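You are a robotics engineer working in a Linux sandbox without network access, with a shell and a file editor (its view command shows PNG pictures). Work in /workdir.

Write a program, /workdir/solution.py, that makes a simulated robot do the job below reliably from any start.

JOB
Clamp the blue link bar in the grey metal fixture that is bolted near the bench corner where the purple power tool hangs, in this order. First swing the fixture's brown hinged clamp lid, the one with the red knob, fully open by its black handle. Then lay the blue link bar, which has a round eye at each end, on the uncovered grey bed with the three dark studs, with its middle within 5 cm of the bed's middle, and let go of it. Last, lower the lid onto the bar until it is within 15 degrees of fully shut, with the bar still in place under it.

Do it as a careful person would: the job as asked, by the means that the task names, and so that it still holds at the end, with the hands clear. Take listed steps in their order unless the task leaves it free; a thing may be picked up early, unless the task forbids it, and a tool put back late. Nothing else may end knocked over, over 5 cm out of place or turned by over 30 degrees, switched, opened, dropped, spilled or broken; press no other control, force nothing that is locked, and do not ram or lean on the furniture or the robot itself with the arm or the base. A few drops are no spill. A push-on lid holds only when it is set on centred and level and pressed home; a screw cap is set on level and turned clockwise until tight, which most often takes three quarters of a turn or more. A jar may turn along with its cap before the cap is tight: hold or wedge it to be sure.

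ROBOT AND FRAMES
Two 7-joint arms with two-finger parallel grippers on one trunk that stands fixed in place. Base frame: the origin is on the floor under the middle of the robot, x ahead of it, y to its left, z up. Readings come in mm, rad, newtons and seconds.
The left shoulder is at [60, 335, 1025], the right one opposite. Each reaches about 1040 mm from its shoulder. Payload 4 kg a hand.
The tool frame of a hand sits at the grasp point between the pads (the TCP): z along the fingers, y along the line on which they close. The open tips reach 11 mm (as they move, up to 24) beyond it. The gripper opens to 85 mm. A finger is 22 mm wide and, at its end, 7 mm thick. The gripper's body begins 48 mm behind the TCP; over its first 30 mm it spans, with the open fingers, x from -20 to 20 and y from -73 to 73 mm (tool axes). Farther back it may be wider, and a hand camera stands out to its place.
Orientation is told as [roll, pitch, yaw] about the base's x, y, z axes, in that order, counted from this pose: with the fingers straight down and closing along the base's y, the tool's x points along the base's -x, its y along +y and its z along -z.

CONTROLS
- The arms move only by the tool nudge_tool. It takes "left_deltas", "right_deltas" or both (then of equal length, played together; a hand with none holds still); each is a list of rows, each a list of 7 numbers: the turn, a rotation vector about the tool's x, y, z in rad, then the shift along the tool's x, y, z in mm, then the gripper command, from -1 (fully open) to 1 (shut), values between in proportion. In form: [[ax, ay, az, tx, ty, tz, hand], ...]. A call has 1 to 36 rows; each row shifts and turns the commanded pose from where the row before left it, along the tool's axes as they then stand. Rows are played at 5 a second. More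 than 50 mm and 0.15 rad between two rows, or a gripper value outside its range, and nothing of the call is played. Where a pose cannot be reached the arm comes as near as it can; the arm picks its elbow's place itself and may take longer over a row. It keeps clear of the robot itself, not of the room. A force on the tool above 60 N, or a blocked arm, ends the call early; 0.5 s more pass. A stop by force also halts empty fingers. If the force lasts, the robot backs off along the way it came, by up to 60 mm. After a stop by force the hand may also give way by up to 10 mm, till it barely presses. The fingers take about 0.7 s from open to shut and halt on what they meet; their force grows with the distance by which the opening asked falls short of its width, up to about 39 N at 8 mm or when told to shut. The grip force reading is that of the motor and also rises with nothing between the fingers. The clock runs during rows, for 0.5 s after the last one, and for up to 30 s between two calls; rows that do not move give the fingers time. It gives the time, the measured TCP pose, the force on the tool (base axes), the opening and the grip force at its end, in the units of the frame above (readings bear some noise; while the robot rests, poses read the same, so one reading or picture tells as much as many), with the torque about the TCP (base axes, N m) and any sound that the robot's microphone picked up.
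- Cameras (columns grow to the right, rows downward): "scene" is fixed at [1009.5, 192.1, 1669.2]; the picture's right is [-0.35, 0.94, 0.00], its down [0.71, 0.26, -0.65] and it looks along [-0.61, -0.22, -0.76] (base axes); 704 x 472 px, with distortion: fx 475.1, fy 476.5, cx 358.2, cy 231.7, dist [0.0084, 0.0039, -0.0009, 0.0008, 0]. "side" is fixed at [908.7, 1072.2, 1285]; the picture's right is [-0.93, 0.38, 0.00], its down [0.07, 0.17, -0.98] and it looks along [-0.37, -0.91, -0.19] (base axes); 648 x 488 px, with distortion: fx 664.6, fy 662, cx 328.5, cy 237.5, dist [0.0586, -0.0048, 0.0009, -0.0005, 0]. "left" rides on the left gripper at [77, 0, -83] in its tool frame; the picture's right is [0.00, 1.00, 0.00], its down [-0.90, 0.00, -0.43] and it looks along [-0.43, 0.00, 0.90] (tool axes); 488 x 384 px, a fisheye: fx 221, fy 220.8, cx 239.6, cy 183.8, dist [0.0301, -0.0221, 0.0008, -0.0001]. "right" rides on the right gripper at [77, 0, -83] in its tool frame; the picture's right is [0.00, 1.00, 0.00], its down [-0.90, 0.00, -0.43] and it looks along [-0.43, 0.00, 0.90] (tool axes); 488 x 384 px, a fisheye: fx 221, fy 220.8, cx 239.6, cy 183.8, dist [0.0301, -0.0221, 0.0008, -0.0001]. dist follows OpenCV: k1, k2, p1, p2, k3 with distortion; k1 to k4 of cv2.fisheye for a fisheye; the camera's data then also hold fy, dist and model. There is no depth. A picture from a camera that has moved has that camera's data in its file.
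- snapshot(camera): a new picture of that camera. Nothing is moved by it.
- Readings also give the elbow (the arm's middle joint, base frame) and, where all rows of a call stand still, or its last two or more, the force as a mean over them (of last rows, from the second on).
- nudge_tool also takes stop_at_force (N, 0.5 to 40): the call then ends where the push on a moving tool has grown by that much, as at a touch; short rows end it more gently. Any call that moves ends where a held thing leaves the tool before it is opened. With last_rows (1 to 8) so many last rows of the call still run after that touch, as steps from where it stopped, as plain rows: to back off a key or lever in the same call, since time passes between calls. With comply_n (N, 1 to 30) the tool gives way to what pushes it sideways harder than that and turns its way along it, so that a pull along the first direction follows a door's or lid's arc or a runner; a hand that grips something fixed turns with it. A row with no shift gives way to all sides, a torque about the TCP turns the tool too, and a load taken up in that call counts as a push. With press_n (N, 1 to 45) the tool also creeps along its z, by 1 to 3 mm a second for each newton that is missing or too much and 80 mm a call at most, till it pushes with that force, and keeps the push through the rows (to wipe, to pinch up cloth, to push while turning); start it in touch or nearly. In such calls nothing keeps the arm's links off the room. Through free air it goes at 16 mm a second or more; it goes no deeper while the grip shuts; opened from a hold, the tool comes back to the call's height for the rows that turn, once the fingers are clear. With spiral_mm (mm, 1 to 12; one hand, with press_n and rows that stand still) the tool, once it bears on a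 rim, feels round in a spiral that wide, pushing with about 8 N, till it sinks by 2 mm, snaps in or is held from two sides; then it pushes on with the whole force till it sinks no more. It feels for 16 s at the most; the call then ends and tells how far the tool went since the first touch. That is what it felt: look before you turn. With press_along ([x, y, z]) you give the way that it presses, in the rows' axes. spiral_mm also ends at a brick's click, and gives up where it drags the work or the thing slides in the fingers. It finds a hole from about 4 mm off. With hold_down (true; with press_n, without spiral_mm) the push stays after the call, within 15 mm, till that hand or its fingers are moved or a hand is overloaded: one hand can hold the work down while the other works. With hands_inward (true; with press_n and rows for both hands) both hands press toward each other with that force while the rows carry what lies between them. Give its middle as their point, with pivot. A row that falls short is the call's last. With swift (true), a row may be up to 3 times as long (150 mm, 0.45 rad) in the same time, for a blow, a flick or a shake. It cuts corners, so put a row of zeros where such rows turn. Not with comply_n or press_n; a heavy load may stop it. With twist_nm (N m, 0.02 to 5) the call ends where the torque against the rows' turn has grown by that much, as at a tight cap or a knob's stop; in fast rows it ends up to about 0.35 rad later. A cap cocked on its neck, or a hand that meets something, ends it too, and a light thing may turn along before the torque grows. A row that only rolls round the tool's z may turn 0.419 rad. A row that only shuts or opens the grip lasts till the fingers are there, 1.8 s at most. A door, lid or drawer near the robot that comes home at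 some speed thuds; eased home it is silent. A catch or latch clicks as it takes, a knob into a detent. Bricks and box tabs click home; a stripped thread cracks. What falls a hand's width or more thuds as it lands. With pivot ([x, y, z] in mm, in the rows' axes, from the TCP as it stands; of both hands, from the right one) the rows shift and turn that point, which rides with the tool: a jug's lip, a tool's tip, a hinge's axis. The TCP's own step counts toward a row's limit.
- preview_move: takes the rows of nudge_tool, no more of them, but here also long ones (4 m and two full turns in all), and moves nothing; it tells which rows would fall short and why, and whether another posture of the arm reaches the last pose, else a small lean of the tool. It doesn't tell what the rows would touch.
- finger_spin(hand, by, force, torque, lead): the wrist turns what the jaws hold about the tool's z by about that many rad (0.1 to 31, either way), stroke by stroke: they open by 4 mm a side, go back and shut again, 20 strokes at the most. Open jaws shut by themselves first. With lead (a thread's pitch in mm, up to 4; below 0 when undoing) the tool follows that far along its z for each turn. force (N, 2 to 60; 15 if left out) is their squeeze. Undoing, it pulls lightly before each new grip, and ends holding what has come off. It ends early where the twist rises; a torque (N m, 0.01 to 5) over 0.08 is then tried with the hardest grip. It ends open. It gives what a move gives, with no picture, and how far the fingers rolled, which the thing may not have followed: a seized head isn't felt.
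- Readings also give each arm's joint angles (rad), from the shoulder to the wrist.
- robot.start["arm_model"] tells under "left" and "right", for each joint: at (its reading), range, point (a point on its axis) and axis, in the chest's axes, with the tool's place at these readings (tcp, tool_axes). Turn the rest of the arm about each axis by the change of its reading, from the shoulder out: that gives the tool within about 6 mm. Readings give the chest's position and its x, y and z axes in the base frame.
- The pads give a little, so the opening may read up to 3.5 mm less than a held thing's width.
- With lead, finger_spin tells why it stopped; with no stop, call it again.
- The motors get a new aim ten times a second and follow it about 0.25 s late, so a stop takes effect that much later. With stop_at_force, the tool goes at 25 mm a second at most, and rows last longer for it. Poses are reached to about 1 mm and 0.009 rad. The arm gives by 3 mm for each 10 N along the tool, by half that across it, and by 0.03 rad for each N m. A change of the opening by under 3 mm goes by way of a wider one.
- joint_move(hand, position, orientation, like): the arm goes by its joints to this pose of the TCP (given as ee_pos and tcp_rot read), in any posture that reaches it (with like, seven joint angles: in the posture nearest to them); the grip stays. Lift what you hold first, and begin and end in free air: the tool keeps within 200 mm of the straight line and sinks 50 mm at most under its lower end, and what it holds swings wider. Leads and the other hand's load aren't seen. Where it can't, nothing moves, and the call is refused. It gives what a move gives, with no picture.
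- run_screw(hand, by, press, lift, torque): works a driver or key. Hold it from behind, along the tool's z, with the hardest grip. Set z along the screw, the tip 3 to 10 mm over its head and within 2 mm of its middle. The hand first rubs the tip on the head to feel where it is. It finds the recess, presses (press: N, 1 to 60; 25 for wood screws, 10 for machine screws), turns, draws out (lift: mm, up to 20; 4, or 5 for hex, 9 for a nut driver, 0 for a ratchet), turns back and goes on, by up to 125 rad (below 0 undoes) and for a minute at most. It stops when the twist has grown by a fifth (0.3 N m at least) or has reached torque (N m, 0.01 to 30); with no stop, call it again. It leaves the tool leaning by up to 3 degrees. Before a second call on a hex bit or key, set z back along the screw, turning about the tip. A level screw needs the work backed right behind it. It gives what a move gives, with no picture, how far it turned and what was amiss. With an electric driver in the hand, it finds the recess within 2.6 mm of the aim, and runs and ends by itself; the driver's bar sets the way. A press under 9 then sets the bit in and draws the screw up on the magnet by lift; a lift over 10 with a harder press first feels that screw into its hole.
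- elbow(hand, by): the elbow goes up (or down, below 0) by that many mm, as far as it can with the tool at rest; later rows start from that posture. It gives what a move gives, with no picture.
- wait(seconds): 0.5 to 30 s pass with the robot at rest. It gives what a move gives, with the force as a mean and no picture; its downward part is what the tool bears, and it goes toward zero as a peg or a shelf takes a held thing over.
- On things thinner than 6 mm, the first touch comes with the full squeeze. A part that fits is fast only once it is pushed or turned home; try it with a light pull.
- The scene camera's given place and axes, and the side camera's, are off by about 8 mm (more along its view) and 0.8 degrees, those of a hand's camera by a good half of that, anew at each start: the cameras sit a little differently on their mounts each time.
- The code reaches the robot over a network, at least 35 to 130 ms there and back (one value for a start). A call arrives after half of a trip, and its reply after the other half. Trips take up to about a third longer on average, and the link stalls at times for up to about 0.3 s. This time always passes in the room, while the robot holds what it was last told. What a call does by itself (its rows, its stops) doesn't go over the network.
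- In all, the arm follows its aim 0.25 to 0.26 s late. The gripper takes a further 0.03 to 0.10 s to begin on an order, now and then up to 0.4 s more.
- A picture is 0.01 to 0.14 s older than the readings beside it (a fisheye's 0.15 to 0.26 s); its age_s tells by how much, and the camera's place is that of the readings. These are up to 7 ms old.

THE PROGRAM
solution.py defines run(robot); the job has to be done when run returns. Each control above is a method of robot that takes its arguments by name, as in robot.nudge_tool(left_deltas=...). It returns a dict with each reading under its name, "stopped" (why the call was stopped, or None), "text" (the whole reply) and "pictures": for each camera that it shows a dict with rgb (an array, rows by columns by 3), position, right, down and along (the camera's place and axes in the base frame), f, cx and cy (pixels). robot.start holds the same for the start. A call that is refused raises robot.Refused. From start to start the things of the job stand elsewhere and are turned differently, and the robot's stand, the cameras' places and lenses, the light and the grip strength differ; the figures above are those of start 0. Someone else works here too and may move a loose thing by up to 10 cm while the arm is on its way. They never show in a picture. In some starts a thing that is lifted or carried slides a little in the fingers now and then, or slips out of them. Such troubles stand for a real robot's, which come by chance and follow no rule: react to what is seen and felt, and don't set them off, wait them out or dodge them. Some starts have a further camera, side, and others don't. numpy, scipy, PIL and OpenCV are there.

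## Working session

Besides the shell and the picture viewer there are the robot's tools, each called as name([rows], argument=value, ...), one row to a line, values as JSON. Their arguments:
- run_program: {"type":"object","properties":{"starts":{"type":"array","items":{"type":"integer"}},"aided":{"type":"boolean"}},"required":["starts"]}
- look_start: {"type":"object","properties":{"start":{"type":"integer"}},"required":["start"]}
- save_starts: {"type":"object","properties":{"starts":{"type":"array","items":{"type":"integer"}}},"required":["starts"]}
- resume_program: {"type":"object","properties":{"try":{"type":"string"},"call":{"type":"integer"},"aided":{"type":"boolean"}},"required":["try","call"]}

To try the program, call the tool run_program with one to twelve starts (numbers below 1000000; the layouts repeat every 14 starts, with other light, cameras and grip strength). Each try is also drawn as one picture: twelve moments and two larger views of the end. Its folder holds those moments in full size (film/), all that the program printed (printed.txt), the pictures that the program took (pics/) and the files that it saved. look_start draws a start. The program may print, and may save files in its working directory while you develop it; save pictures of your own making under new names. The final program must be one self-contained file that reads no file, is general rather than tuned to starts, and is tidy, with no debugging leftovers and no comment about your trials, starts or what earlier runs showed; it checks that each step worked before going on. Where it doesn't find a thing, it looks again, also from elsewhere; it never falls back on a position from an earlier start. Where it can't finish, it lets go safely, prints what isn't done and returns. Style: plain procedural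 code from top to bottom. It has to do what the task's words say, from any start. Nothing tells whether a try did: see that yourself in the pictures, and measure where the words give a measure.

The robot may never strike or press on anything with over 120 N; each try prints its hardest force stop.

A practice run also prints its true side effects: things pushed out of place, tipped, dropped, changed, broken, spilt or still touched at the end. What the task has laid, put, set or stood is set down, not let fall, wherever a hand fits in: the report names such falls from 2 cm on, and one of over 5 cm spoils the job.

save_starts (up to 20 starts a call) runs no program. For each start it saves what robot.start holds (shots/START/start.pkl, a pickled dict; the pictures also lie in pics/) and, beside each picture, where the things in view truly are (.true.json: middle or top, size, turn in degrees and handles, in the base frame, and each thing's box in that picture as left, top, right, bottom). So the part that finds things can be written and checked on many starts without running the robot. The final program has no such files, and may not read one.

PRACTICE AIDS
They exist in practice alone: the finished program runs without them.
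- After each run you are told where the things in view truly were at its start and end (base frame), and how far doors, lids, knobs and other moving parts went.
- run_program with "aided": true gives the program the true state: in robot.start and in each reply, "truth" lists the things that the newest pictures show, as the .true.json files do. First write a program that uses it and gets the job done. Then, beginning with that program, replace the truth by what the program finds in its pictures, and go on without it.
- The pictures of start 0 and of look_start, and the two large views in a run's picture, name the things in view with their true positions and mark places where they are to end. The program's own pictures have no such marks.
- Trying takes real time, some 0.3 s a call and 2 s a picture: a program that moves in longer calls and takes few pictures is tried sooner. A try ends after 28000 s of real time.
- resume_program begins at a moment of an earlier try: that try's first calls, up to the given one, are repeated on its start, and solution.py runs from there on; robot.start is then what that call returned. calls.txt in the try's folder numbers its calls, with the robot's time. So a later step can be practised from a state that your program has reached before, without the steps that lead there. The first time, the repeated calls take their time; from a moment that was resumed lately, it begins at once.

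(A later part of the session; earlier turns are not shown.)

View /workdir/runs/018_start213/film.png

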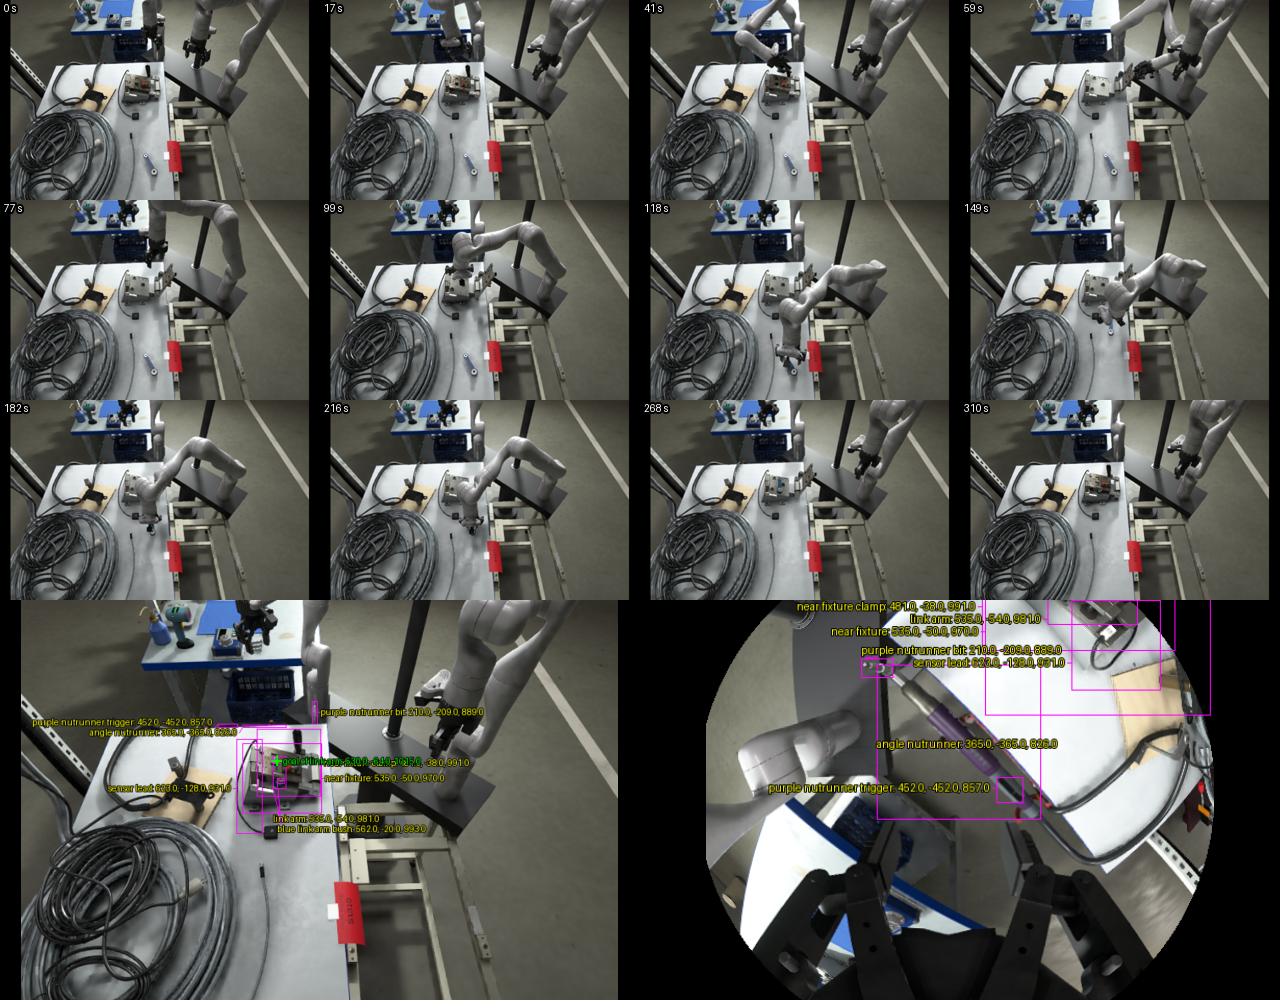

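```bash
cd /workdir && ls runs/018_start213/pics | head -8; python3 - <<'EOF'
import glob,cv2,numpy as np,os,re
for s in (213,3003,3004,3007,3008,3010,214):
    d=f'runs/018_start{s}'
    calls=[l.split() for l in open(d+'/calls.txt')]
    seq=''.join({'nudge_tool':'n','wait':'','snapshot':'S','joint_move':'J'}[c[3]] for c in calls)
    print(s,re.sub(r'n+',lambda m:str(len(m.group())),seq).replace('S','·'))
    fs=sorted(glob.glob(d+'/pics/*_left.png'))[5:]
    ims=[]
    for f in fs:
        im=cv2.imread(f)[40:340,90:400]; im=cv2.resize(im,(200,194),interpolation=cv2.INTER_AREA)
        cv2.putText(im,os.path.basename(f)[:3],(2,14),0,0.5,(0,255,255),1); ims.append(im)
    while len(ims)%7: ims.append(ims[0]*0)
    cv2.imwrite(f'/tmp/c{s}.png',np.vstack([np.hstack(ims[i:i+7]) for i in range(0,len(ims),7)]))
EOF
```

```text
000_left.json
000_left.png
000_right.json
000_right.png
000_scene.json
000_scene.png
000_side.json
000_side.png
213 4·1·1·1·1·23·4·1·1·1···1·1·1·3·1·3·4·4·1·1·1·3·1·3·6·1·1·1·3·1·3·4·4·6·1·1·1·25·2
3003 4·1·1·1·1·23·4·1·1·1···1·1·1·3·1·3·4·7·1·1·1·3·1·3·4·4·6·1·1·1·25·2
3004 4·1·1·1·1·23·4·1·1·1···1·1·1·3·1·1·1·1·1·3·1·4·4·4·6·1·1·1·25·2
3007 4·1·1·1·1·23·4·1·1·1···1·1·1·3·1·1·1·1·1·3·1·3·4·4·6·1·1·1·25·2
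3008 4·1·1·1·1·23·4·1·1·1···1·1·1·1·1·1·1·3·1·3·4·7·1·1·1·3·1·3·4·4·6·1·1·1·25·2
3010 4·1·1·1·1·23·4·1·1·1···1·1·1·3·1·1·1·1·1·3·1·3·4·4·6·1·1·1·25·3
214 4·1·1·1·1·23·4·1·1·1···1·1·1·3·1·3·4·4·6·1·1·1·25·2
```

View /tmp/c213.png

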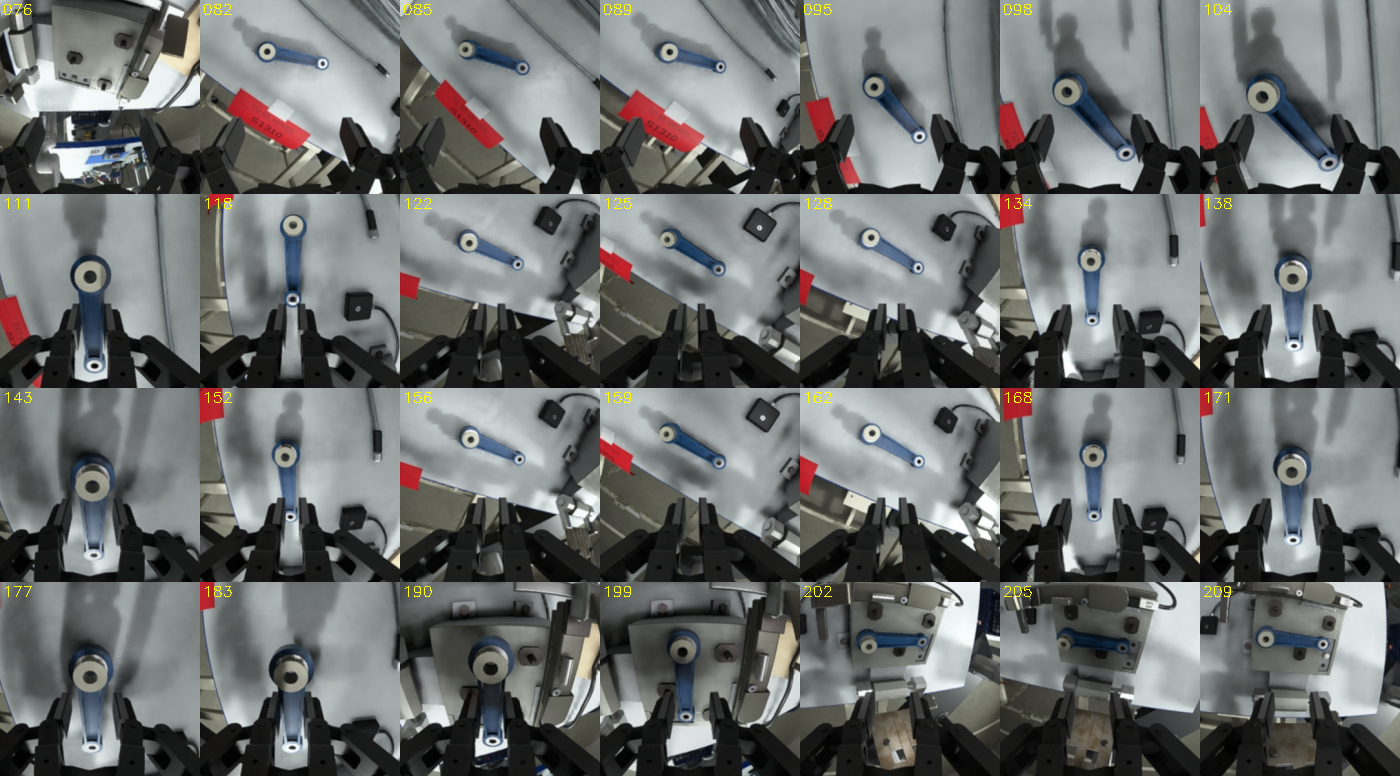

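```bash
cd /workdir && python3 - <<'EOF'
import glob,cv2,numpy as np,os
rows=[]
for s,idx in ((3003,range(7,17)),(3008,range(6,21,1)),(3004,range(6,16)),(3007,range(6,16)),(3010,range(6,16))):
    fs=sorted(glob.glob(f'runs/018_start{s}/pics/*_left.png'))
    idx=list(idx)
    if len(idx)>10: idx=[6,7,8,9,12,13,14,15,16,17]
    ims=[]
    for i in idx:
        f=fs[i]; im=cv2.resize(cv2.imread(f)[20:340,80:410],(160,155),interpolation=cv2.INTER_AREA)
        cv2.putText(im,f'{s}/'+os.path.basename(f)[:3],(2,14),0,0.45,(0,255,255),1); ims.append(im)
    rows.append(np.hstack(ims))
cv2.imwrite('/tmp/c.png',np.vstack(rows))
EOF
```

```text
(no output)
```

View /tmp/c.png

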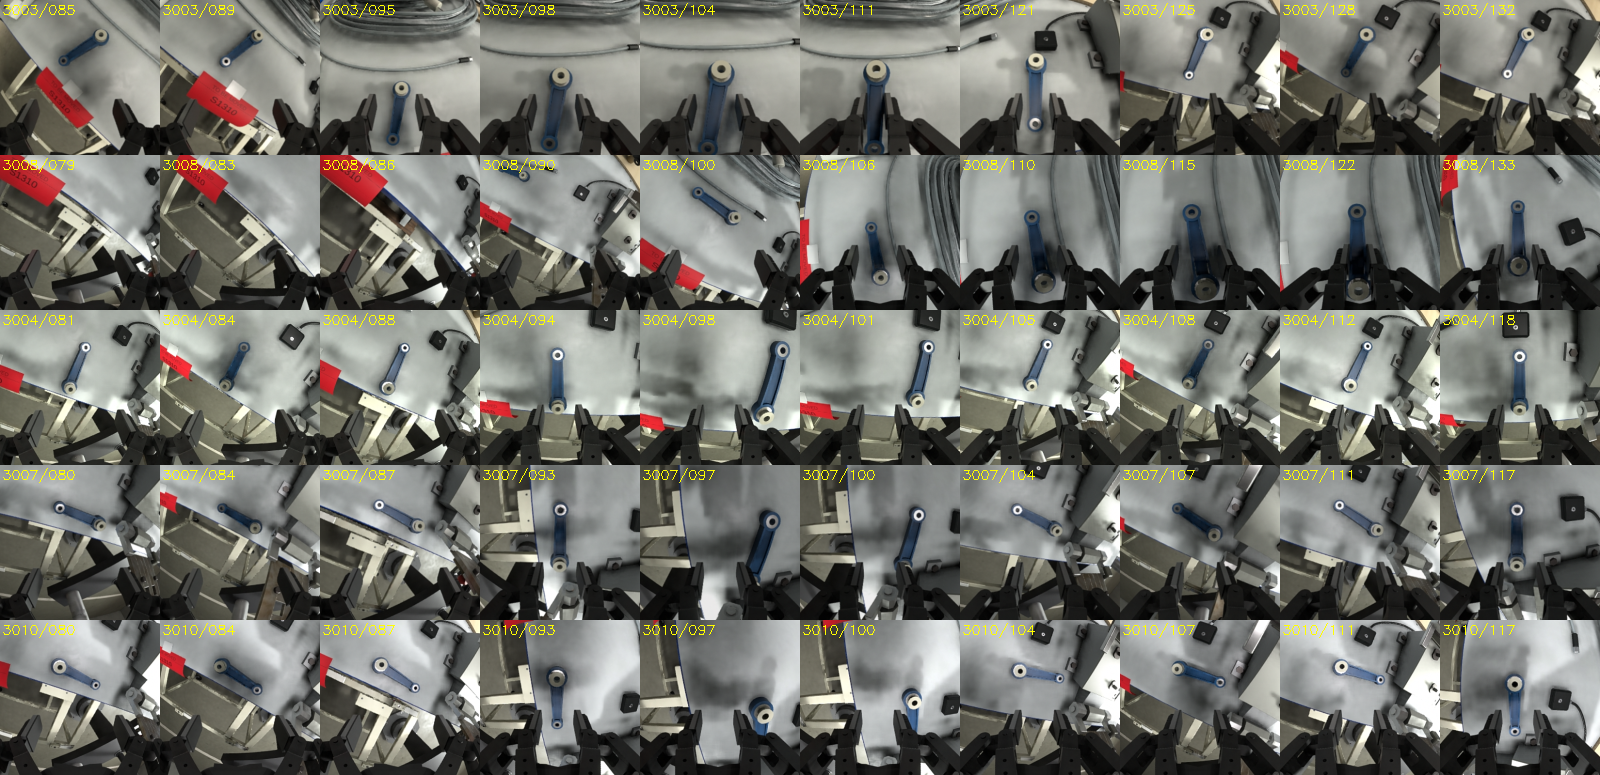

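run_program(starts=[48211,7304,90517,15630,66249,23878,531107,804412,377,129554,712963,45080])

```text
start 48211: the program ran to its end; ended at 275 s after 176 calls; force stops 0; side effects: none; picture: runs/019_start48211/film.png
truly, at the start (base frame, mm): near fixture clamp middle [554.0, -39.0, 988.0], turned to -0.0 degrees (shut 0.0, open 95.0); link arm middle [811.0, 209.0, 907.0], turned 31.0 degrees; near fixture middle [606.0, -50.0, 970.0], turned -45.0 degrees; purple nutrunner bit middle [280.0, -209.0, 889.0], turned to 0.0 degrees (shut 0.0, open 360.0); near fixture swing stop middle [712.0, -23.0, 1043.0], turned to -90.0 degrees (shut -90.0, open 0.0); sensor lead middle [694.0, -128.0, 931.0]; angle nutrunner middle [436.0, -365.0, 826.0], turned -45.0 degrees
truly, at the end (base frame, mm): near fixture clamp middle [552.0, -38.0, 992.0], turned to 2.9 degrees (shut 0.0, open 95.0); link arm middle [605.0, -53.0, 981.0], turned 46.0 degrees; near fixture middle [606.0, -50.0, 970.0], turned -45.0 degrees; purple nutrunner bit middle [280.0, -209.0, 889.0], turned to 0.0 degrees (shut 0.0, open 360.0); angle nutrunner middle [436.0, -365.0, 826.0], turned -45.0 degrees; purple nutrunner trigger middle [523.0, -452.0, 857.0], turned to -0.0 degrees (shut 0.0, open 8.0)
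truly, parts that move: near fixture clamp turns from 0 (shut) to 95 (open) degrees: -0 at the start, -0 to 95 on the way, 2.9 at the end; purple nutrunner bit turns from 0 (shut) to 360 (open) degrees: 0 at the start, 0 to 0 on the way, 0 at the end; near fixture swing stop turns from -90 (shut) to 0 (open) degrees: -90 at the start, -90 to -90 on the way, -90 at the end; purple nutrunner trigger turns from 0 (shut) to 8 (open) degrees: -0 at the start, -0 to -0 on the way, -0 at the end; blue link arm bush slides from 0 (shut) to 10 (open) mm: 0 at the start, 0 to 0 on the way, 0 at the end
Done: the lid rests on the bar, about 3 degrees from fully shut.

start 7304: the program ran to its end; ended at 323 s after 214 calls; force stops 0; side effects: none; picture: runs/019_start7304/film.png
truly, at the start (base frame, mm): near fixture clamp middle [589.0, -4.0, 988.0], turned to -0.0 degrees (shut 0.0, open 95.0); link arm middle [814.0, 236.0, 907.0], turned 63.0 degrees; near fixture middle [641.0, -15.0, 970.0], turned -45.0 degrees; purple nutrunner bit middle [316.0, -174.0, 889.0], turned to 0.0 degrees (shut 0.0, open 360.0); near fixture swing stop middle [747.0, 12.0, 1043.0], turned to -90.0 degrees (shut -90.0, open 0.0); angle nutrunner middle [471.0, -329.0, 826.0], turned -45.0 degrees; sensor lead middle [729.0, -92.0, 931.0]
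truly, at the end (base frame, mm): near fixture clamp middle [587.0, -2.0, 991.0], turned to 2.9 degrees (shut 0.0, open 95.0); link arm middle [641.0, -18.0, 981.0], turned 45.0 degrees; near fixture middle [641.0, -15.0, 970.0], turned -45.0 degrees; purple nutrunner bit middle [316.0, -174.0, 889.0], turned to 0.0 degrees (shut 0.0, open 360.0); angle nutrunner middle [471.0, -329.0, 826.0], turned -45.0 degrees; purple nutrunner trigger middle [558.0, -416.0, 857.0], turned to -0.0 degrees (shut 0.0, open 8.0)
truly, parts that move: near fixture clamp turns from 0 (shut) to 95 (open) degrees: -0 at the start, -0 to 95 on the way, 2.9 at the end; purple nutrunner bit turns from 0 (shut) to 360 (open) degrees: 0 at the start, 0 to 0 on the way, 0 at the end; near fixture swing stop turns from -90 (shut) to 0 (open) degrees: -90 at the start, -90 to -90 on the way, -90 at the end; blue link arm bush slides from 0 (shut) to 10 (open) mm: 0 at the start, 0 to 0 on the way, 0 at the end; purple nutrunner trigger turns from 0 (shut) to 8 (open) degrees: -0 at the start, -0 to -0 on the way, -0 at the end
Done: the lid rests on the bar, about 3 degrees from fully shut.

start 90517: the program ran to its end; ended at 275 s after 179 calls; force stops 0; side effects: none; picture: runs/019_start90517/film.png
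truly, at the start (base frame, mm): near fixture clamp middle [589.0, -75.0, 988.0], turned to -0.0 degrees (shut 0.0, open 95.0); link arm middle [925.0, 280.0, 907.0], turned -56.0 degrees; near fixture middle [641.0, -86.0, 970.0], turned -45.0 degrees; purple nutrunner bit middle [316.0, -244.0, 889.0], turned to 0.0 degrees (shut 0.0, open 360.0); near fixture swing stop middle [747.0, -59.0, 1043.0], turned to -90.0 degrees (shut -90.0, open 0.0); sensor lead middle [729.0, -163.0, 931.0]; angle nutrunner middle [471.0, -400.0, 826.0], turned -45.0 degrees
truly, at the end (base frame, mm): near fixture clamp middle [587.0, -73.0, 991.0], turned to 2.9 degrees (shut 0.0, open 95.0); link arm middle [641.0, -89.0, 981.0], turned 45.0 degrees; near fixture middle [641.0, -86.0, 970.0], turned -45.0 degrees; purple nutrunner bit middle [316.0, -244.0, 889.0], turned to 0.0 degrees (shut 0.0, open 360.0); angle nutrunner middle [471.0, -400.0, 826.0], turned -45.0 degrees; purple nutrunner trigger middle [558.0, -487.0, 857.0], turned to -0.0 degrees (shut 0.0, open 8.0)
truly, parts that move: near fixture clamp turns from 0 (shut) to 95 (open) degrees: -0 at the start, -0 to 95 on the way, 2.9 at the end; purple nutrunner bit turns from 0 (shut) to 360 (open) degrees: 0 at the start, 0 to 0 on the way, 0 at the end; near fixture swing stop turns from -90 (shut) to 0 (open) degrees: -90 at the start, -90 to -90 on the way, -90 at the end; purple nutrunner trigger turns from 0 (shut) to 8 (open) degrees: -0 at the start, -0 to -0 on the way, -0 at the end; blue link arm bush slides from 0 (shut) to 10 (open) mm: 0 at the start, 0 to 0 on the way, 0 at the end
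Done: the lid rests on the bar, about 3 degrees from fully shut.

start 15630: the program ran to its end; ended at 290 s after 192 calls; force stops 0; side effects: none; picture: runs/019_start15630/film.png
truly, at the start (base frame, mm): near fixture clamp middle [589.0, -75.0, 988.0], turned to -0.0 degrees (shut 0.0, open 95.0); link arm middle [688.0, 131.0, 907.0], turned -17.0 degrees; near fixture middle [641.0, -85.0, 970.0], turned -45.0 degrees; purple nutrunner bit middle [316.0, -244.0, 889.0], turned to 0.0 degrees (shut 0.0, open 360.0); angle nutrunner middle [471.0, -400.0, 826.0], turned -45.0 degrees; near fixture swing stop middle [747.0, -59.0, 1043.0], turned to -90.0 degrees (shut -90.0, open 0.0); sensor lead middle [729.0, -163.0, 931.0]; purple nutrunner trigger middle [558.0, -487.0, 857.0], turned to -0.0 degrees (shut 0.0, open 8.0); blue link arm bush middle [729.0, 118.0, 920.0], slid to 0.0 (shut 0.0, open 10.0)
truly, at the end (base frame, mm): near fixture clamp middle [587.0, -73.0, 991.0], turned to 2.9 degrees (shut 0.0, open 95.0); link arm middle [641.0, -89.0, 982.0], turned 44.0 degrees; near fixture middle [641.0, -85.0, 970.0], turned -45.0 degrees; purple nutrunner bit middle [316.0, -244.0, 889.0], turned to 0.0 degrees (shut 0.0, open 360.0); angle nutrunner middle [471.0, -400.0, 826.0], turned -45.0 degrees; purple nutrunner trigger middle [558.0, -487.0, 857.0], turned to -0.0 degrees (shut 0.0, open 8.0)
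truly, parts that move: near fixture clamp turns from 0 (shut) to 95 (open) degrees: -0 at the start, -0 to 95 on the way, 2.9 at the end; purple nutrunner bit turns from 0 (shut) to 360 (open) degrees: 0 at the start, 0 to 0 on the way, 0 at the end; near fixture swing stop turns from -90 (shut) to 0 (open) degrees: -90 at the start, -90 to -90 on the way, -90 at the end; purple nutrunner trigger turns from 0 (shut) to 8 (open) degrees: -0 at the start, -0 to -0 on the way, -0 at the end; blue link arm bush slides from 0 (shut) to 10 (open) mm: 0 at the start, 0 to 0 on the way, 0 at the end
Done: the lid rests on the bar, about 3 degrees from fully shut.

start 66249: the program ran to its end; ended at 307 s after 199 calls; force stops 0; side effects: none; picture: runs/019_start66249/film.png
truly, at the start (base frame, mm): near fixture clamp middle [589.0, -4.0, 988.0], turned to -0.0 degrees (shut 0.0, open 95.0); link arm middle [853.0, 229.0, 907.0], turned -151.0 degrees; near fixture middle [641.0, -15.0, 970.0], turned -45.0 degrees; purple nutrunner bit middle [316.0, -174.0, 889.0], turned to 0.0 degrees (shut 0.0, open 360.0); near fixture swing stop middle [747.0, 12.0, 1043.0], turned to -90.0 degrees (shut -90.0, open 0.0); angle nutrunner middle [471.0, -330.0, 826.0], turned -45.0 degrees; sensor lead middle [729.0, -92.0, 931.0]
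truly, at the end (base frame, mm): near fixture clamp middle [587.0, -3.0, 991.0], turned to 2.9 degrees (shut 0.0, open 95.0); link arm middle [643.0, -17.0, 981.0], turned 45.0 degrees; near fixture middle [641.0, -15.0, 970.0], turned -45.0 degrees; purple nutrunner bit middle [316.0, -174.0, 889.0], turned to 0.0 degrees (shut 0.0, open 360.0); angle nutrunner middle [471.0, -330.0, 826.0], turned -45.0 degrees; purple nutrunner trigger middle [558.0, -417.0, 857.0], turned to -0.0 degrees (shut 0.0, open 8.0)
truly, parts that move: near fixture clamp turns from 0 (shut) to 95 (open) degrees: -0 at the start, -0 to 95 on the way, 2.9 at the end; purple nutrunner bit turns from 0 (shut) to 360 (open) degrees: 0 at the start, 0 to 0 on the way, 0 at the end; near fixture swing stop turns from -90 (shut) to 0 (open) degrees: -90 at the start, -90 to -90 on the way, -90 at the end; blue link arm bush slides from 0 (shut) to 10 (open) mm: 0 at the start, 0 to 0 on the way, 0 at the end; purple nutrunner trigger turns from 0 (shut) to 8 (open) degrees: -0 at the start, -0 to -0 on the way, -0 at the end
Done: the lid rests on the bar, about 3 degrees from fully shut.

start 23878: the program ran to its end; ended at 227 s after 142 calls; force stops 0; side effects: none; picture: runs/019_start23878/film.png
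truly, at the start (base frame, mm): near fixture clamp middle [554.0, -39.0, 988.0], turned to -0.0 degrees (shut 0.0, open 95.0); link arm middle [707.0, 180.0, 907.0], turned 140.0 degrees; near fixture middle [606.0, -50.0, 970.0], turned -45.0 degrees; purple nutrunner bit middle [280.0, -209.0, 889.0], turned to 0.0 degrees (shut 0.0, open 360.0); blue link arm bush middle [674.0, 207.0, 920.0], slid to 0.0 (shut 0.0, open 10.0); near fixture swing stop middle [712.0, -23.0, 1043.0], turned to -90.0 degrees (shut -90.0, open 0.0); angle nutrunner middle [436.0, -365.0, 826.0], turned -45.0 degrees; sensor lead middle [694.0, -128.0, 931.0]
truly, at the end (base frame, mm): near fixture clamp middle [552.0, -38.0, 991.0], turned to 2.9 degrees (shut 0.0, open 95.0); link arm middle [607.0, -52.0, 981.0], turned 45.0 degrees; near fixture middle [606.0, -50.0, 970.0], turned -45.0 degrees; purple nutrunner bit middle [280.0, -209.0, 889.0], turned to 0.0 degrees (shut 0.0, open 360.0); angle nutrunner middle [436.0, -365.0, 826.0], turned -45.0 degrees; purple nutrunner trigger middle [523.0, -452.0, 857.0], turned to -0.0 degrees (shut 0.0, open 8.0)
truly, parts that move: near fixture clamp turns from 0 (shut) to 95 (open) degrees: -0 at the start, -0 to 95 on the way, 2.9 at the end; purple nutrunner bit turns from 0 (shut) to 360 (open) degrees: 0 at the start, 0 to 0 on the way, 0 at the end; blue link arm bush slides from 0 (shut) to 10 (open) mm: 0 at the start, 0 to 0 on the way, 0 at the end; near fixture swing stop turns from -90 (shut) to 0 (open) degrees: -90 at the start, -90 to -90 on the way, -90 at the end; purple nutrunner trigger turns from 0 (shut) to 8 (open) degrees: -0 at the start, -0 to -0 on the way, -0 at the end
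Done: the lid rests on the bar, about 3 degrees from fully shut.

start 531107: the program ran to its end; ended at 220 s after 142 calls; force stops 0; side effects: none; picture: runs/019_start531107/film.png
truly, at the start (base frame, mm): near fixture clamp middle [483.0, -40.0, 988.0], turned to -0.0 degrees (shut 0.0, open 95.0); link arm middle [818.0, 307.0, 907.0], turned 72.0 degrees; near fixture middle [535.0, -50.0, 970.0], turned -45.0 degrees; purple nutrunner bit middle [210.0, -209.0, 889.0], turned to 0.0 degrees (shut 0.0, open 360.0); near fixture swing stop middle [641.0, -24.0, 1043.0], turned to -90.0 degrees (shut -90.0, open 0.0); sensor lead middle [623.0, -128.0, 931.0]; angle nutrunner middle [365.0, -365.0, 826.0], turned -45.0 degrees
truly, at the end (base frame, mm): near fixture clamp middle [481.0, -38.0, 991.0], turned to 2.9 degrees (shut 0.0, open 95.0); link arm middle [536.0, -52.0, 981.0], turned 45.0 degrees; near fixture middle [535.0, -50.0, 970.0], turned -45.0 degrees; purple nutrunner bit middle [210.0, -209.0, 889.0], turned to 0.0 degrees (shut 0.0, open 360.0); angle nutrunner middle [365.0, -365.0, 826.0], turned -45.0 degrees; purple nutrunner trigger middle [452.0, -452.0, 857.0], turned to -0.0 degrees (shut 0.0, open 8.0); blue link arm bush middle [564.0, -18.0, 993.0], slid to 0.0 (shut 0.0, open 10.0); sensor lead middle [623.0, -128.0, 931.0]
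truly, parts that move: near fixture clamp turns from 0 (shut) to 95 (open) degrees: -0 at the start, -0 to 95 on the way, 2.9 at the end; purple nutrunner bit turns from 0 (shut) to 360 (open) degrees: 0 at the start, 0 to 0 on the way, 0 at the end; near fixture swing stop turns from -90 (shut) to 0 (open) degrees: -90 at the start, -90 to -90 on the way, -90 at the end; purple nutrunner trigger turns from 0 (shut) to 8 (open) degrees: -0 at the start, -0 to -0 on the way, -0 at the end; blue link arm bush slides from 0 (shut) to 10 (open) mm: 0 at the start, 0 to 0 on the way, 0 at the end
Done: the lid rests on the bar, about 3 degrees from fully shut.

start 804412: the program ran to its end; ended at 259 s after 164 calls; force stops 0; side effects: none; picture: runs/019_start804412/film.png
truly, at the start (base frame, mm): near fixture clamp middle [589.0, -75.0, 988.0], turned to -0.0 degrees (shut 0.0, open 95.0); link arm middle [690.0, 135.0, 907.0], turned 40.0 degrees; near fixture middle [641.0, -86.0, 970.0], turned -45.0 degrees; purple nutrunner bit middle [316.0, -244.0, 889.0], turned to 0.0 degrees (shut 0.0, open 360.0)
truly, at the end (base frame, mm): near fixture clamp middle [587.0, -73.0, 991.0], turned to 2.9 degrees (shut 0.0, open 95.0); link arm middle [641.0, -89.0, 981.0], turned 45.0 degrees; near fixture middle [641.0, -86.0, 970.0], turned -45.0 degrees; purple nutrunner bit middle [316.0, -244.0, 889.0], turned to 0.0 degrees (shut 0.0, open 360.0); angle nutrunner middle [471.0, -400.0, 826.0], turned -45.0 degrees; purple nutrunner trigger middle [558.0, -487.0, 857.0], turned to -0.0 degrees (shut 0.0, open 8.0)
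truly, parts that move: near fixture clamp turns from 0 (shut) to 95 (open) degrees: -0 at the start, -0 to 95 on the way, 2.9 at the end; purple nutrunner bit turns from 0 (shut) to 360 (open) degrees: 0 at the start, 0 to 0 on the way, 0 at the end; near fixture swing stop turns from -90 (shut) to 0 (open) degrees: -90 at the start, -90 to -90 on the way, -90 at the end; blue link arm bush slides from 0 (shut) to 10 (open) mm: 0 at the start, 0 to 0 on the way, 0 at the end; purple nutrunner trigger turns from 0 (shut) to 8 (open) degrees: -0 at the start, -0 to -0 on the way, -0 at the end
Done: the lid rests on the bar, about 3 degrees from fully shut.

start 377: the program ran to its end; ended at 224 s after 143 calls; force stops 0; side effects: none; picture: runs/019_start377/film.png
truly, at the start (base frame, mm): near fixture clamp middle [589.0, -75.0, 988.0], turned to -0.0 degrees (shut 0.0, open 95.0); link arm middle [781.0, 146.0, 907.0], turned -71.0 degrees; near fixture middle [641.0, -85.0, 970.0], turned -45.0 degrees; purple nutrunner bit middle [316.0, -244.0, 889.0], turned to 0.0 degrees (shut 0.0, open 360.0); near fixture swing stop middle [747.0, -59.0, 1043.0], turned to -90.0 degrees (shut -90.0, open 0.0); angle nutrunner middle [471.0, -400.0, 826.0], turned -45.0 degrees; sensor lead middle [729.0, -163.0, 931.0]
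truly, at the end (base frame, mm): near fixture clamp middle [587.0, -73.0, 991.0], turned to 2.9 degrees (shut 0.0, open 95.0); link arm middle [640.0, -89.0, 981.0], turned 46.0 degrees; near fixture middle [641.0, -85.0, 970.0], turned -45.0 degrees; purple nutrunner bit middle [316.0, -244.0, 889.0], turned to 0.0 degrees (shut 0.0, open 360.0); angle nutrunner middle [471.0, -400.0, 826.0], turned -45.0 degrees; purple nutrunner trigger middle [558.0, -487.0, 857.0], turned to -0.0 degrees (shut 0.0, open 8.0)
truly, parts that move: near fixture clamp turns from 0 (shut) to 95 (open) degrees: -0 at the start, -0 to 95 on the way, 2.9 at the end; purple nutrunner bit turns from 0 (shut) to 360 (open) degrees: 0 at the start, 0 to 0 on the way, 0 at the end; near fixture swing stop turns from -90 (shut) to 0 (open) degrees: -90 at the start, -90 to -90 on the way, -90 at the end; blue link arm bush slides from 0 (shut) to 10 (open) mm: 0 at the start, 0 to 0 on the way, 0 at the end; purple nutrunner trigger turns from 0 (shut) to 8 (open) degrees: -0 at the start, -0 to -0 on the way, -0 at the end
Done: the lid rests on the bar, about 3 degrees from fully shut.

start 129554: the program ran to its end; ended at 592 s after 422 calls; force stops 0; side effects: none; picture: runs/019_start129554/film.png
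truly, at the start (base frame, mm): near fixture clamp middle [554.0, -40.0, 988.0], turned to -0.0 degrees (shut 0.0, open 95.0); link arm middle [883.0, 236.0, 907.0], turned -132.0 degrees; near fixture middle [606.0, -50.0, 970.0], turned -45.0 degrees; purple nutrunner bit middle [280.0, -209.0, 889.0], turned to 0.0 degrees (shut 0.0, open 360.0); near fixture swing stop middle [712.0, -24.0, 1043.0], turned to -90.0 degrees (shut -90.0, open 0.0); angle nutrunner middle [436.0, -365.0, 826.0], turned -45.0 degrees; sensor lead middle [694.0, -128.0, 931.0]
truly, at the end (base frame, mm): near fixture clamp middle [552.0, -38.0, 991.0], turned to 2.9 degrees (shut 0.0, open 95.0); link arm middle [609.0, -51.0, 981.0], turned 44.0 degrees; near fixture middle [606.0, -50.0, 970.0], turned -45.0 degrees; purple nutrunner bit middle [280.0, -209.0, 889.0], turned to 0.0 degrees (shut 0.0, open 360.0); angle nutrunner middle [436.0, -365.0, 826.0], turned -45.0 degrees; purple nutrunner trigger middle [523.0, -452.0, 857.0], turned to -0.0 degrees (shut 0.0, open 8.0)
truly, parts that move: near fixture clamp turns from 0 (shut) to 95 (open) degrees: -0 at the start, -0 to 95 on the way, 2.9 at the end; purple nutrunner bit turns from 0 (shut) to 360 (open) degrees: 0 at the start, 0 to 0 on the way, 0 at the end; near fixture swing stop turns from -90 (shut) to 0 (open) degrees: -90 at the start, -90 to -90 on the way, -90 at the end; purple nutrunner trigger turns from 0 (shut) to 8 (open) degrees: -0 at the start, -0 to -0 on the way, -0 at the end; blue link arm bush slides from 0 (shut) to 10 (open) mm: 0 at the start, 0 to 0 on the way, 0 at the end; purple nutrunner direction switch turns from 0 (shut) to 46 (open) degrees: -0 at the start, -0 to -0 on the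 way, -0 at the end
Done: the lid rests on the bar, about 3 degrees from fully shut.

start 712963: the program ran to its end; ended at 276 s after 177 calls; force stops 0; side effects: none; picture: runs/019_start712963/film.png
truly, at the start (base frame, mm): near fixture clamp middle [589.0, -75.0, 988.0], turned to -0.0 degrees (shut 0.0, open 95.0); link arm middle [781.0, 146.0, 907.0], turned -71.0 degrees; near fixture middle [641.0, -85.0, 970.0], turned -45.0 degrees; purple nutrunner bit middle [316.0, -244.0, 889.0], turned to 0.0 degrees (shut 0.0, open 360.0); near fixture swing stop middle [747.0, -59.0, 1043.0], turned to -90.0 degrees (shut -90.0, open 0.0); sensor lead middle [729.0, -163.0, 931.0]; angle nutrunner middle [471.0, -400.0, 826.0], turned -45.0 degrees; purple nutrunner trigger middle [558.0, -487.0, 857.0], turned to -0.0 degrees (shut 0.0, open 8.0)
truly, at the end (base frame, mm): near fixture clamp middle [587.0, -73.0, 991.0], turned to 2.9 degrees (shut 0.0, open 95.0); link arm middle [641.0, -89.0, 981.0], turned 45.0 degrees; near fixture middle [641.0, -85.0, 970.0], turned -45.0 degrees; purple nutrunner bit middle [316.0, -244.0, 889.0], turned to 0.0 degrees (shut 0.0, open 360.0); angle nutrunner middle [471.0, -400.0, 826.0], turned -45.0 degrees; purple nutrunner trigger middle [558.0, -487.0, 857.0], turned to -0.0 degrees (shut 0.0, open 8.0)
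truly, parts that move: near fixture clamp turns from 0 (shut) to 95 (open) degrees: -0 at the start, -0 to 95 on the way, 2.9 at the end; purple nutrunner bit turns from 0 (shut) to 360 (open) degrees: 0 at the start, 0 to 0 on the way, 0 at the end; near fixture swing stop turns from -90 (shut) to 0 (open) degrees: -90 at the start, -90 to -90 on the way, -90 at the end; purple nutrunner trigger turns from 0 (shut) to 8 (open) degrees: -0 at the start, -0 to -0 on the way, -0 at the end; blue link arm bush slides from 0 (shut) to 10 (open) mm: 0 at the start, 0 to 0 on the way, 0 at the end
Done: the lid rests on the bar, about 2 degrees from fully shut.

start 45080: the program ran to its end; ended at 229 s after 142 calls; force stops 0; side effects: none; picture: runs/019_start45080/film.png
truly, at the start (base frame, mm): near fixture clamp middle [589.0, -75.0, 988.0], turned to -0.0 degrees (shut 0.0, open 95.0); link arm middle [690.0, 135.0, 907.0], turned 40.0 degrees; near fixture middle [641.0, -85.0, 970.0], turned -45.0 degrees; purple nutrunner bit middle [316.0, -244.0, 889.0], turned to 0.0 degrees (shut 0.0, open 360.0); blue link arm bush middle [723.0, 163.0, 920.0], slid to 0.0 (shut 0.0, open 10.0); angle nutrunner middle [471.0, -400.0, 826.0], turned -45.0 degrees; near fixture swing stop middle [747.0, -59.0, 1043.0], turned to -90.0 degrees (shut -90.0, open 0.0); sensor lead middle [729.0, -163.0, 931.0]; purple nutrunner trigger middle [558.0, -487.0, 857.0], turned to -0.0 degrees (shut 0.0, open 8.0)
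truly, at the end (base frame, mm): near fixture clamp middle [587.0, -73.0, 991.0], turned to 2.9 degrees (shut 0.0, open 95.0); link arm middle [641.0, -90.0, 982.0], turned 43.0 degrees; near fixture middle [641.0, -85.0, 970.0], turned -45.0 degrees; purple nutrunner bit middle [316.0, -244.0, 889.0], turned to 0.0 degrees (shut 0.0, open 360.0); angle nutrunner middle [471.0, -400.0, 826.0], turned -45.0 degrees; purple nutrunner trigger middle [558.0, -487.0, 857.0], turned to -0.0 degrees (shut 0.0, open 8.0)
truly, parts that move: near fixture clamp turns from 0 (shut) to 95 (open) degrees: -0 at the start, -0 to 95 on the way, 2.9 at the end; purple nutrunner bit turns from 0 (shut) to 360 (open) degrees: 0 at the start, 0 to 0 on the way, 0 at the end; blue link arm bush slides from 0 (shut) to 10 (open) mm: 0 at the start, 0 to 0 on the way, 0 at the end; near fixture swing stop turns from -90 (shut) to 0 (open) degrees: -90 at the start, -90 to -90 on the way, -90 at the end; purple nutrunner trigger turns from 0 (shut) to 8 (open) degrees: -0 at the start, -0 to -0 on the way, -0 at the end
Done: the lid rests on the bar, about 4 degrees from fully shut.
```

```bash
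cd /workdir && python3 - <<'EOF'
import glob,cv2,numpy as np,os,re
def tile(s,f,size):
    im=cv2.resize(cv2.imread(f)[20:340,80:410],size,interpolation=cv2.INTER_AREA)
    cv2.putText(im,(f'{s}/' if s else '')+os.path.basename(f)[:3],(2,13),0,0.42,(0,255,255),1); return im
for d in sorted(glob.glob('runs/019_*')):
    calls=[l.split() for l in open(d+'/calls.txt')]
    seq=''.join({'nudge_tool':'n','wait':'','snapshot':'S','joint_move':'J'}[c[3]] for c in calls)
    print(d[14:],re.sub(r'n+',lambda m:str(len(m.group())),seq).replace('S','·')[24:])
fs=sorted(glob.glob('runs/019_start129554/pics/*_left.png'))[6:]
ims=[tile('',f,(134,130)) for f in fs]
while len(ims)%12: ims.append(ims[0]*0)
cv2.imwrite('/tmp/a.png',np.vstack([np.hstack(ims[i:i+12]) for i in range(0,len(ims),12)]))
rows=[]
for s in (48211,7304,90517,15630,66249,804412,712963):
    fs=sorted(glob.glob(f'runs/019_start{s}/pics/*_left.png'))[8:-7]
    fs=fs[:16]
    ims=[tile(s,f,(120,116)) for f in fs]
    while len(ims)<16: ims.append(ims[0]*0)
    rows.append(np.hstack(ims))
cv2.imwrite('/tmp/b.png',np.vstack(rows))
EOF
cmp solution.py w/final_v1.py && cmp solution.py runs/019_start377/solution.py && echo same
```

```text
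129554 ·1·1·3·1·3·4·4·1·1·1·3·1·3·4·8·1·1·1·3·1·1·1·1··1·1·1·1·1·1·1·1·1·1·1·1·1·1·1·1·1·1·1·3·1·3·1·3·1·1·4·5·1·1·1·3·1·1·4·7·3·1·1··1·1·1·3·1·1·4·7·1·1·1·3·1·3·4·4·6·1·1·1·25·2
15630 ··1·1·1·3·1·3·7·1·1·1·3·1·3·4·4·6·1·1·1·25·2
23878 ·1·1·3·1·3·4·4·6·1·1·1·25·2
377 ·1·1·3·1·3·4·4·6·1·1·1·25·2
45080 ·1·1·3·1·3·4·4·6·1·1·1·25·2
48211 ·1·1·3·1·3·4·4·1·1·1·3·1·3·4·4·6·1·1·1·25·2
531107 ·1·1·3·1·3·4·4·6·1·1·1·25·2
66249 ·1·1·3·1·1·1·1·1·3·1·3·4·7·1·1·1·3·1·3·4·4·6·1·1·1·25·2
712963 ·1·1·3·1·3·4·4·1·1·1·3·1·3·4·4·6·1·1·1·25·2
7304 ·1·1·3·1·1·1·1·1·3·1·3·6·1·1·1·10·1·1·1·3·1·3·4·4·6·1·1·1·25·2
804412 ·1·1·3·1·1·1·1·3·3·1·3·4·4·6·1·1·1·25·2
90517 ·1·1·3·1·3·4·7·1·1·1·3·1·3·4·4·6·1·1·1·25·2
same
```

View /tmp/a.png

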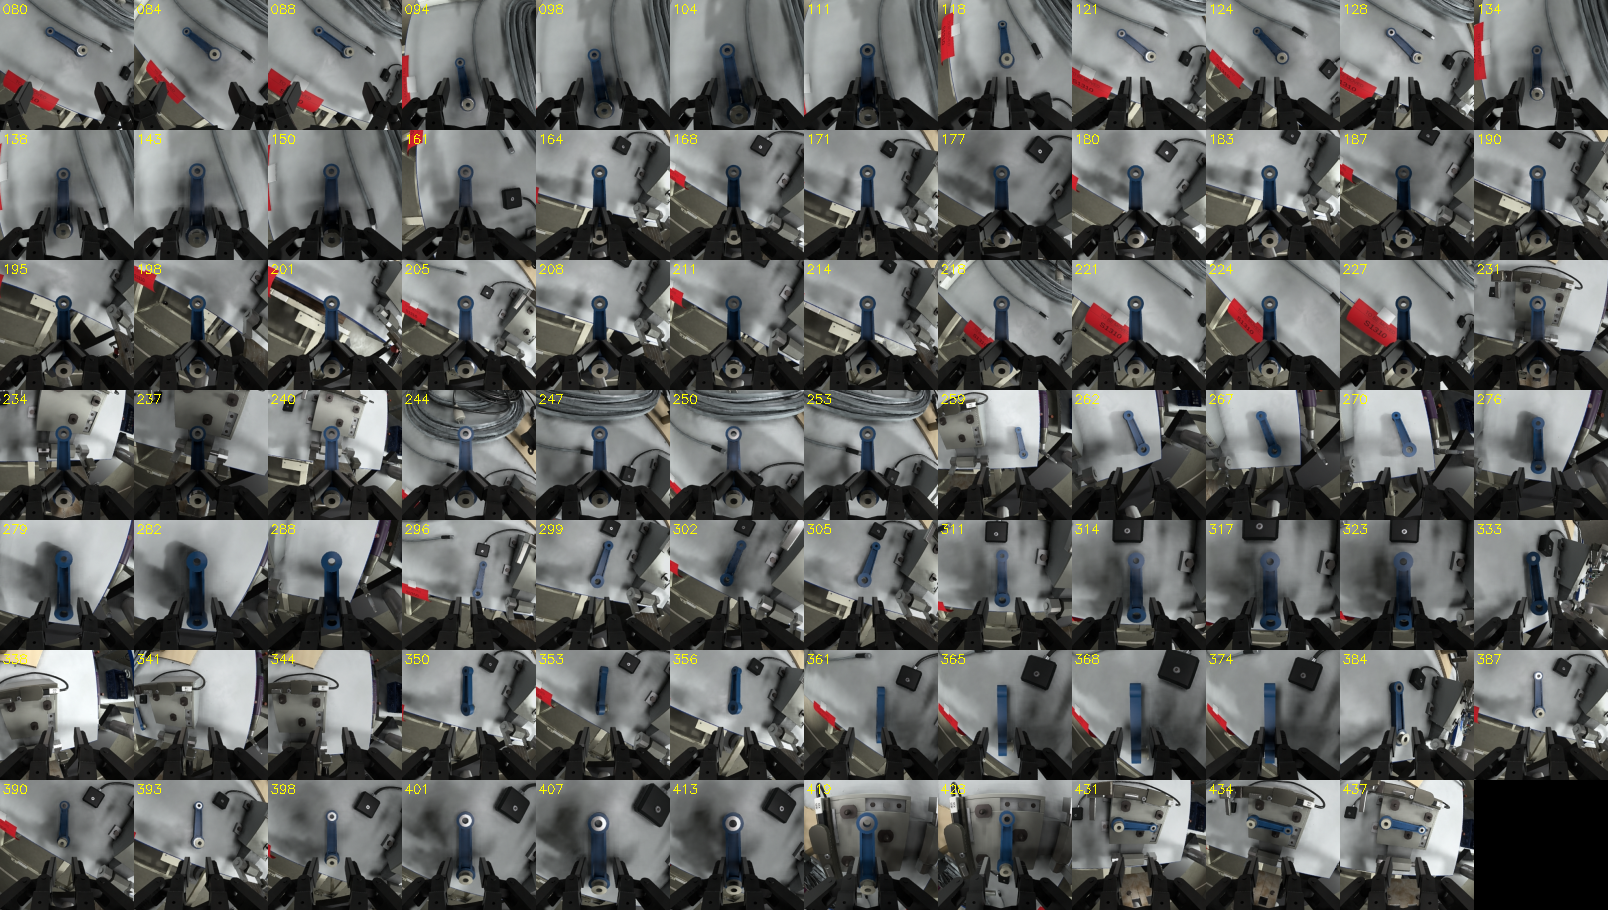

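View /tmp/b.png

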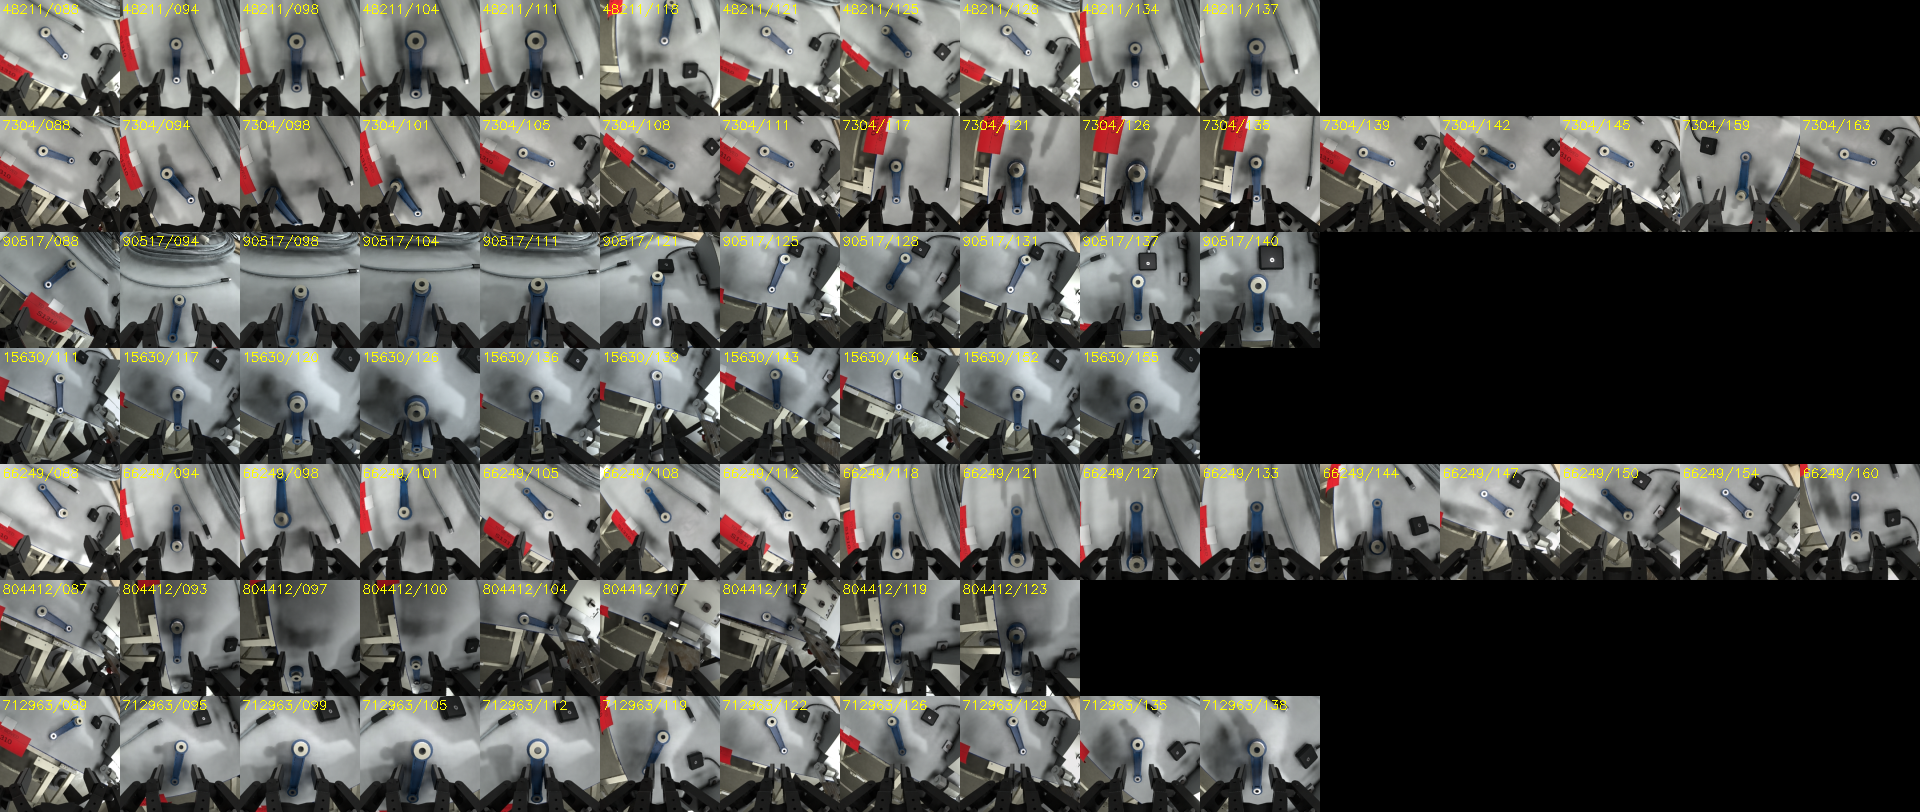

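```bash
cd /workdir && python3 - <<'EOF'
import cv2,numpy as np
d='runs/019_start129554/pics/'
ims=[]
for n in (143,150,161,164,177,190):
    im=cv2.resize(cv2.imread(d+f'{n:03d}_left.png')[90:384,90:400],None,fx=1.7,fy=1.7,interpolation=cv2.INTER_CUBIC)
    im=(255*(im/255.)**0.55).astype(np.uint8)
    cv2.putText(im,str(n),(2,20),0,0.7,(0,255,255),2); ims.append(im)
cv2.imwrite('/tmp/a.png',np.vstack([np.hstack(ims[:3]),np.hstack(ims[3:])]))
EOF
sed -n 118,165p runs/019_start129554/calls.txt | tr '\n' ';'; cat runs/019_start129554/pics/161_left.json | head -c 600
```

```text
118 176.4 s snapshot;119 177.7 s nudge_tool;120 178.6 s nudge_tool;121 179.6 s nudge_tool;122 180.3 s nudge_tool;123 181.7 s wait;124 181.8 s snapshot;125 184.2 s nudge_tool;126 184.9 s nudge_tool;127 186.9 s nudge_tool;128 188.7 s nudge_tool;129 189.8 s nudge_tool;130 190.8 s nudge_tool;131 191.8 s nudge_tool;132 193.5 s nudge_tool;133 194.9 s wait;134 194.9 s snapshot;135 197.8 s nudge_tool;136 199.1 s wait;137 199.2 s snapshot;138 200.7 s nudge_tool;139 202.1 s wait;140 202.1 s snapshot;141 203.7 s nudge_tool;142 205.1 s wait;143 205.1 s snapshot;144 212.5 s nudge_tool;145 213.5 s nudge_tool;146 214.8 s nudge_tool;147 216.2 s wait;148 216.2 s snapshot;149 217.9 s nudge_tool;150 219.2 s wait;151 219.3 s snapshot;152 220.9 s nudge_tool;153 222.2 s wait;154 222.3 s snapshot;155 223.8 s nudge_tool;156 225.2 s wait;157 225.2 s snapshot;158 226.9 s nudge_tool;159 228.2 s wait;160 228.3 s snapshot;161 232.5 s wait;162 232.5 s snapshot;163 234.1 s nudge_tool;164 235.5 s wait;165 235.5 s snapshot;{"position": [702.8, 131.1, 1079.4], "right": [0.5913, -0.8065, 0.0009], "down": [-0.8059, -0.5908, 0.0399], "along": [-0.0316, -0.0242, -0.9992], "f": 221.0, "cx": 239.6, "cy": 183.8, "fy": 220.8, "dist": [0.0301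, -0.0221, 0.0008, -0.0001], "model": "fisheye", "age_s": 0.185}
```

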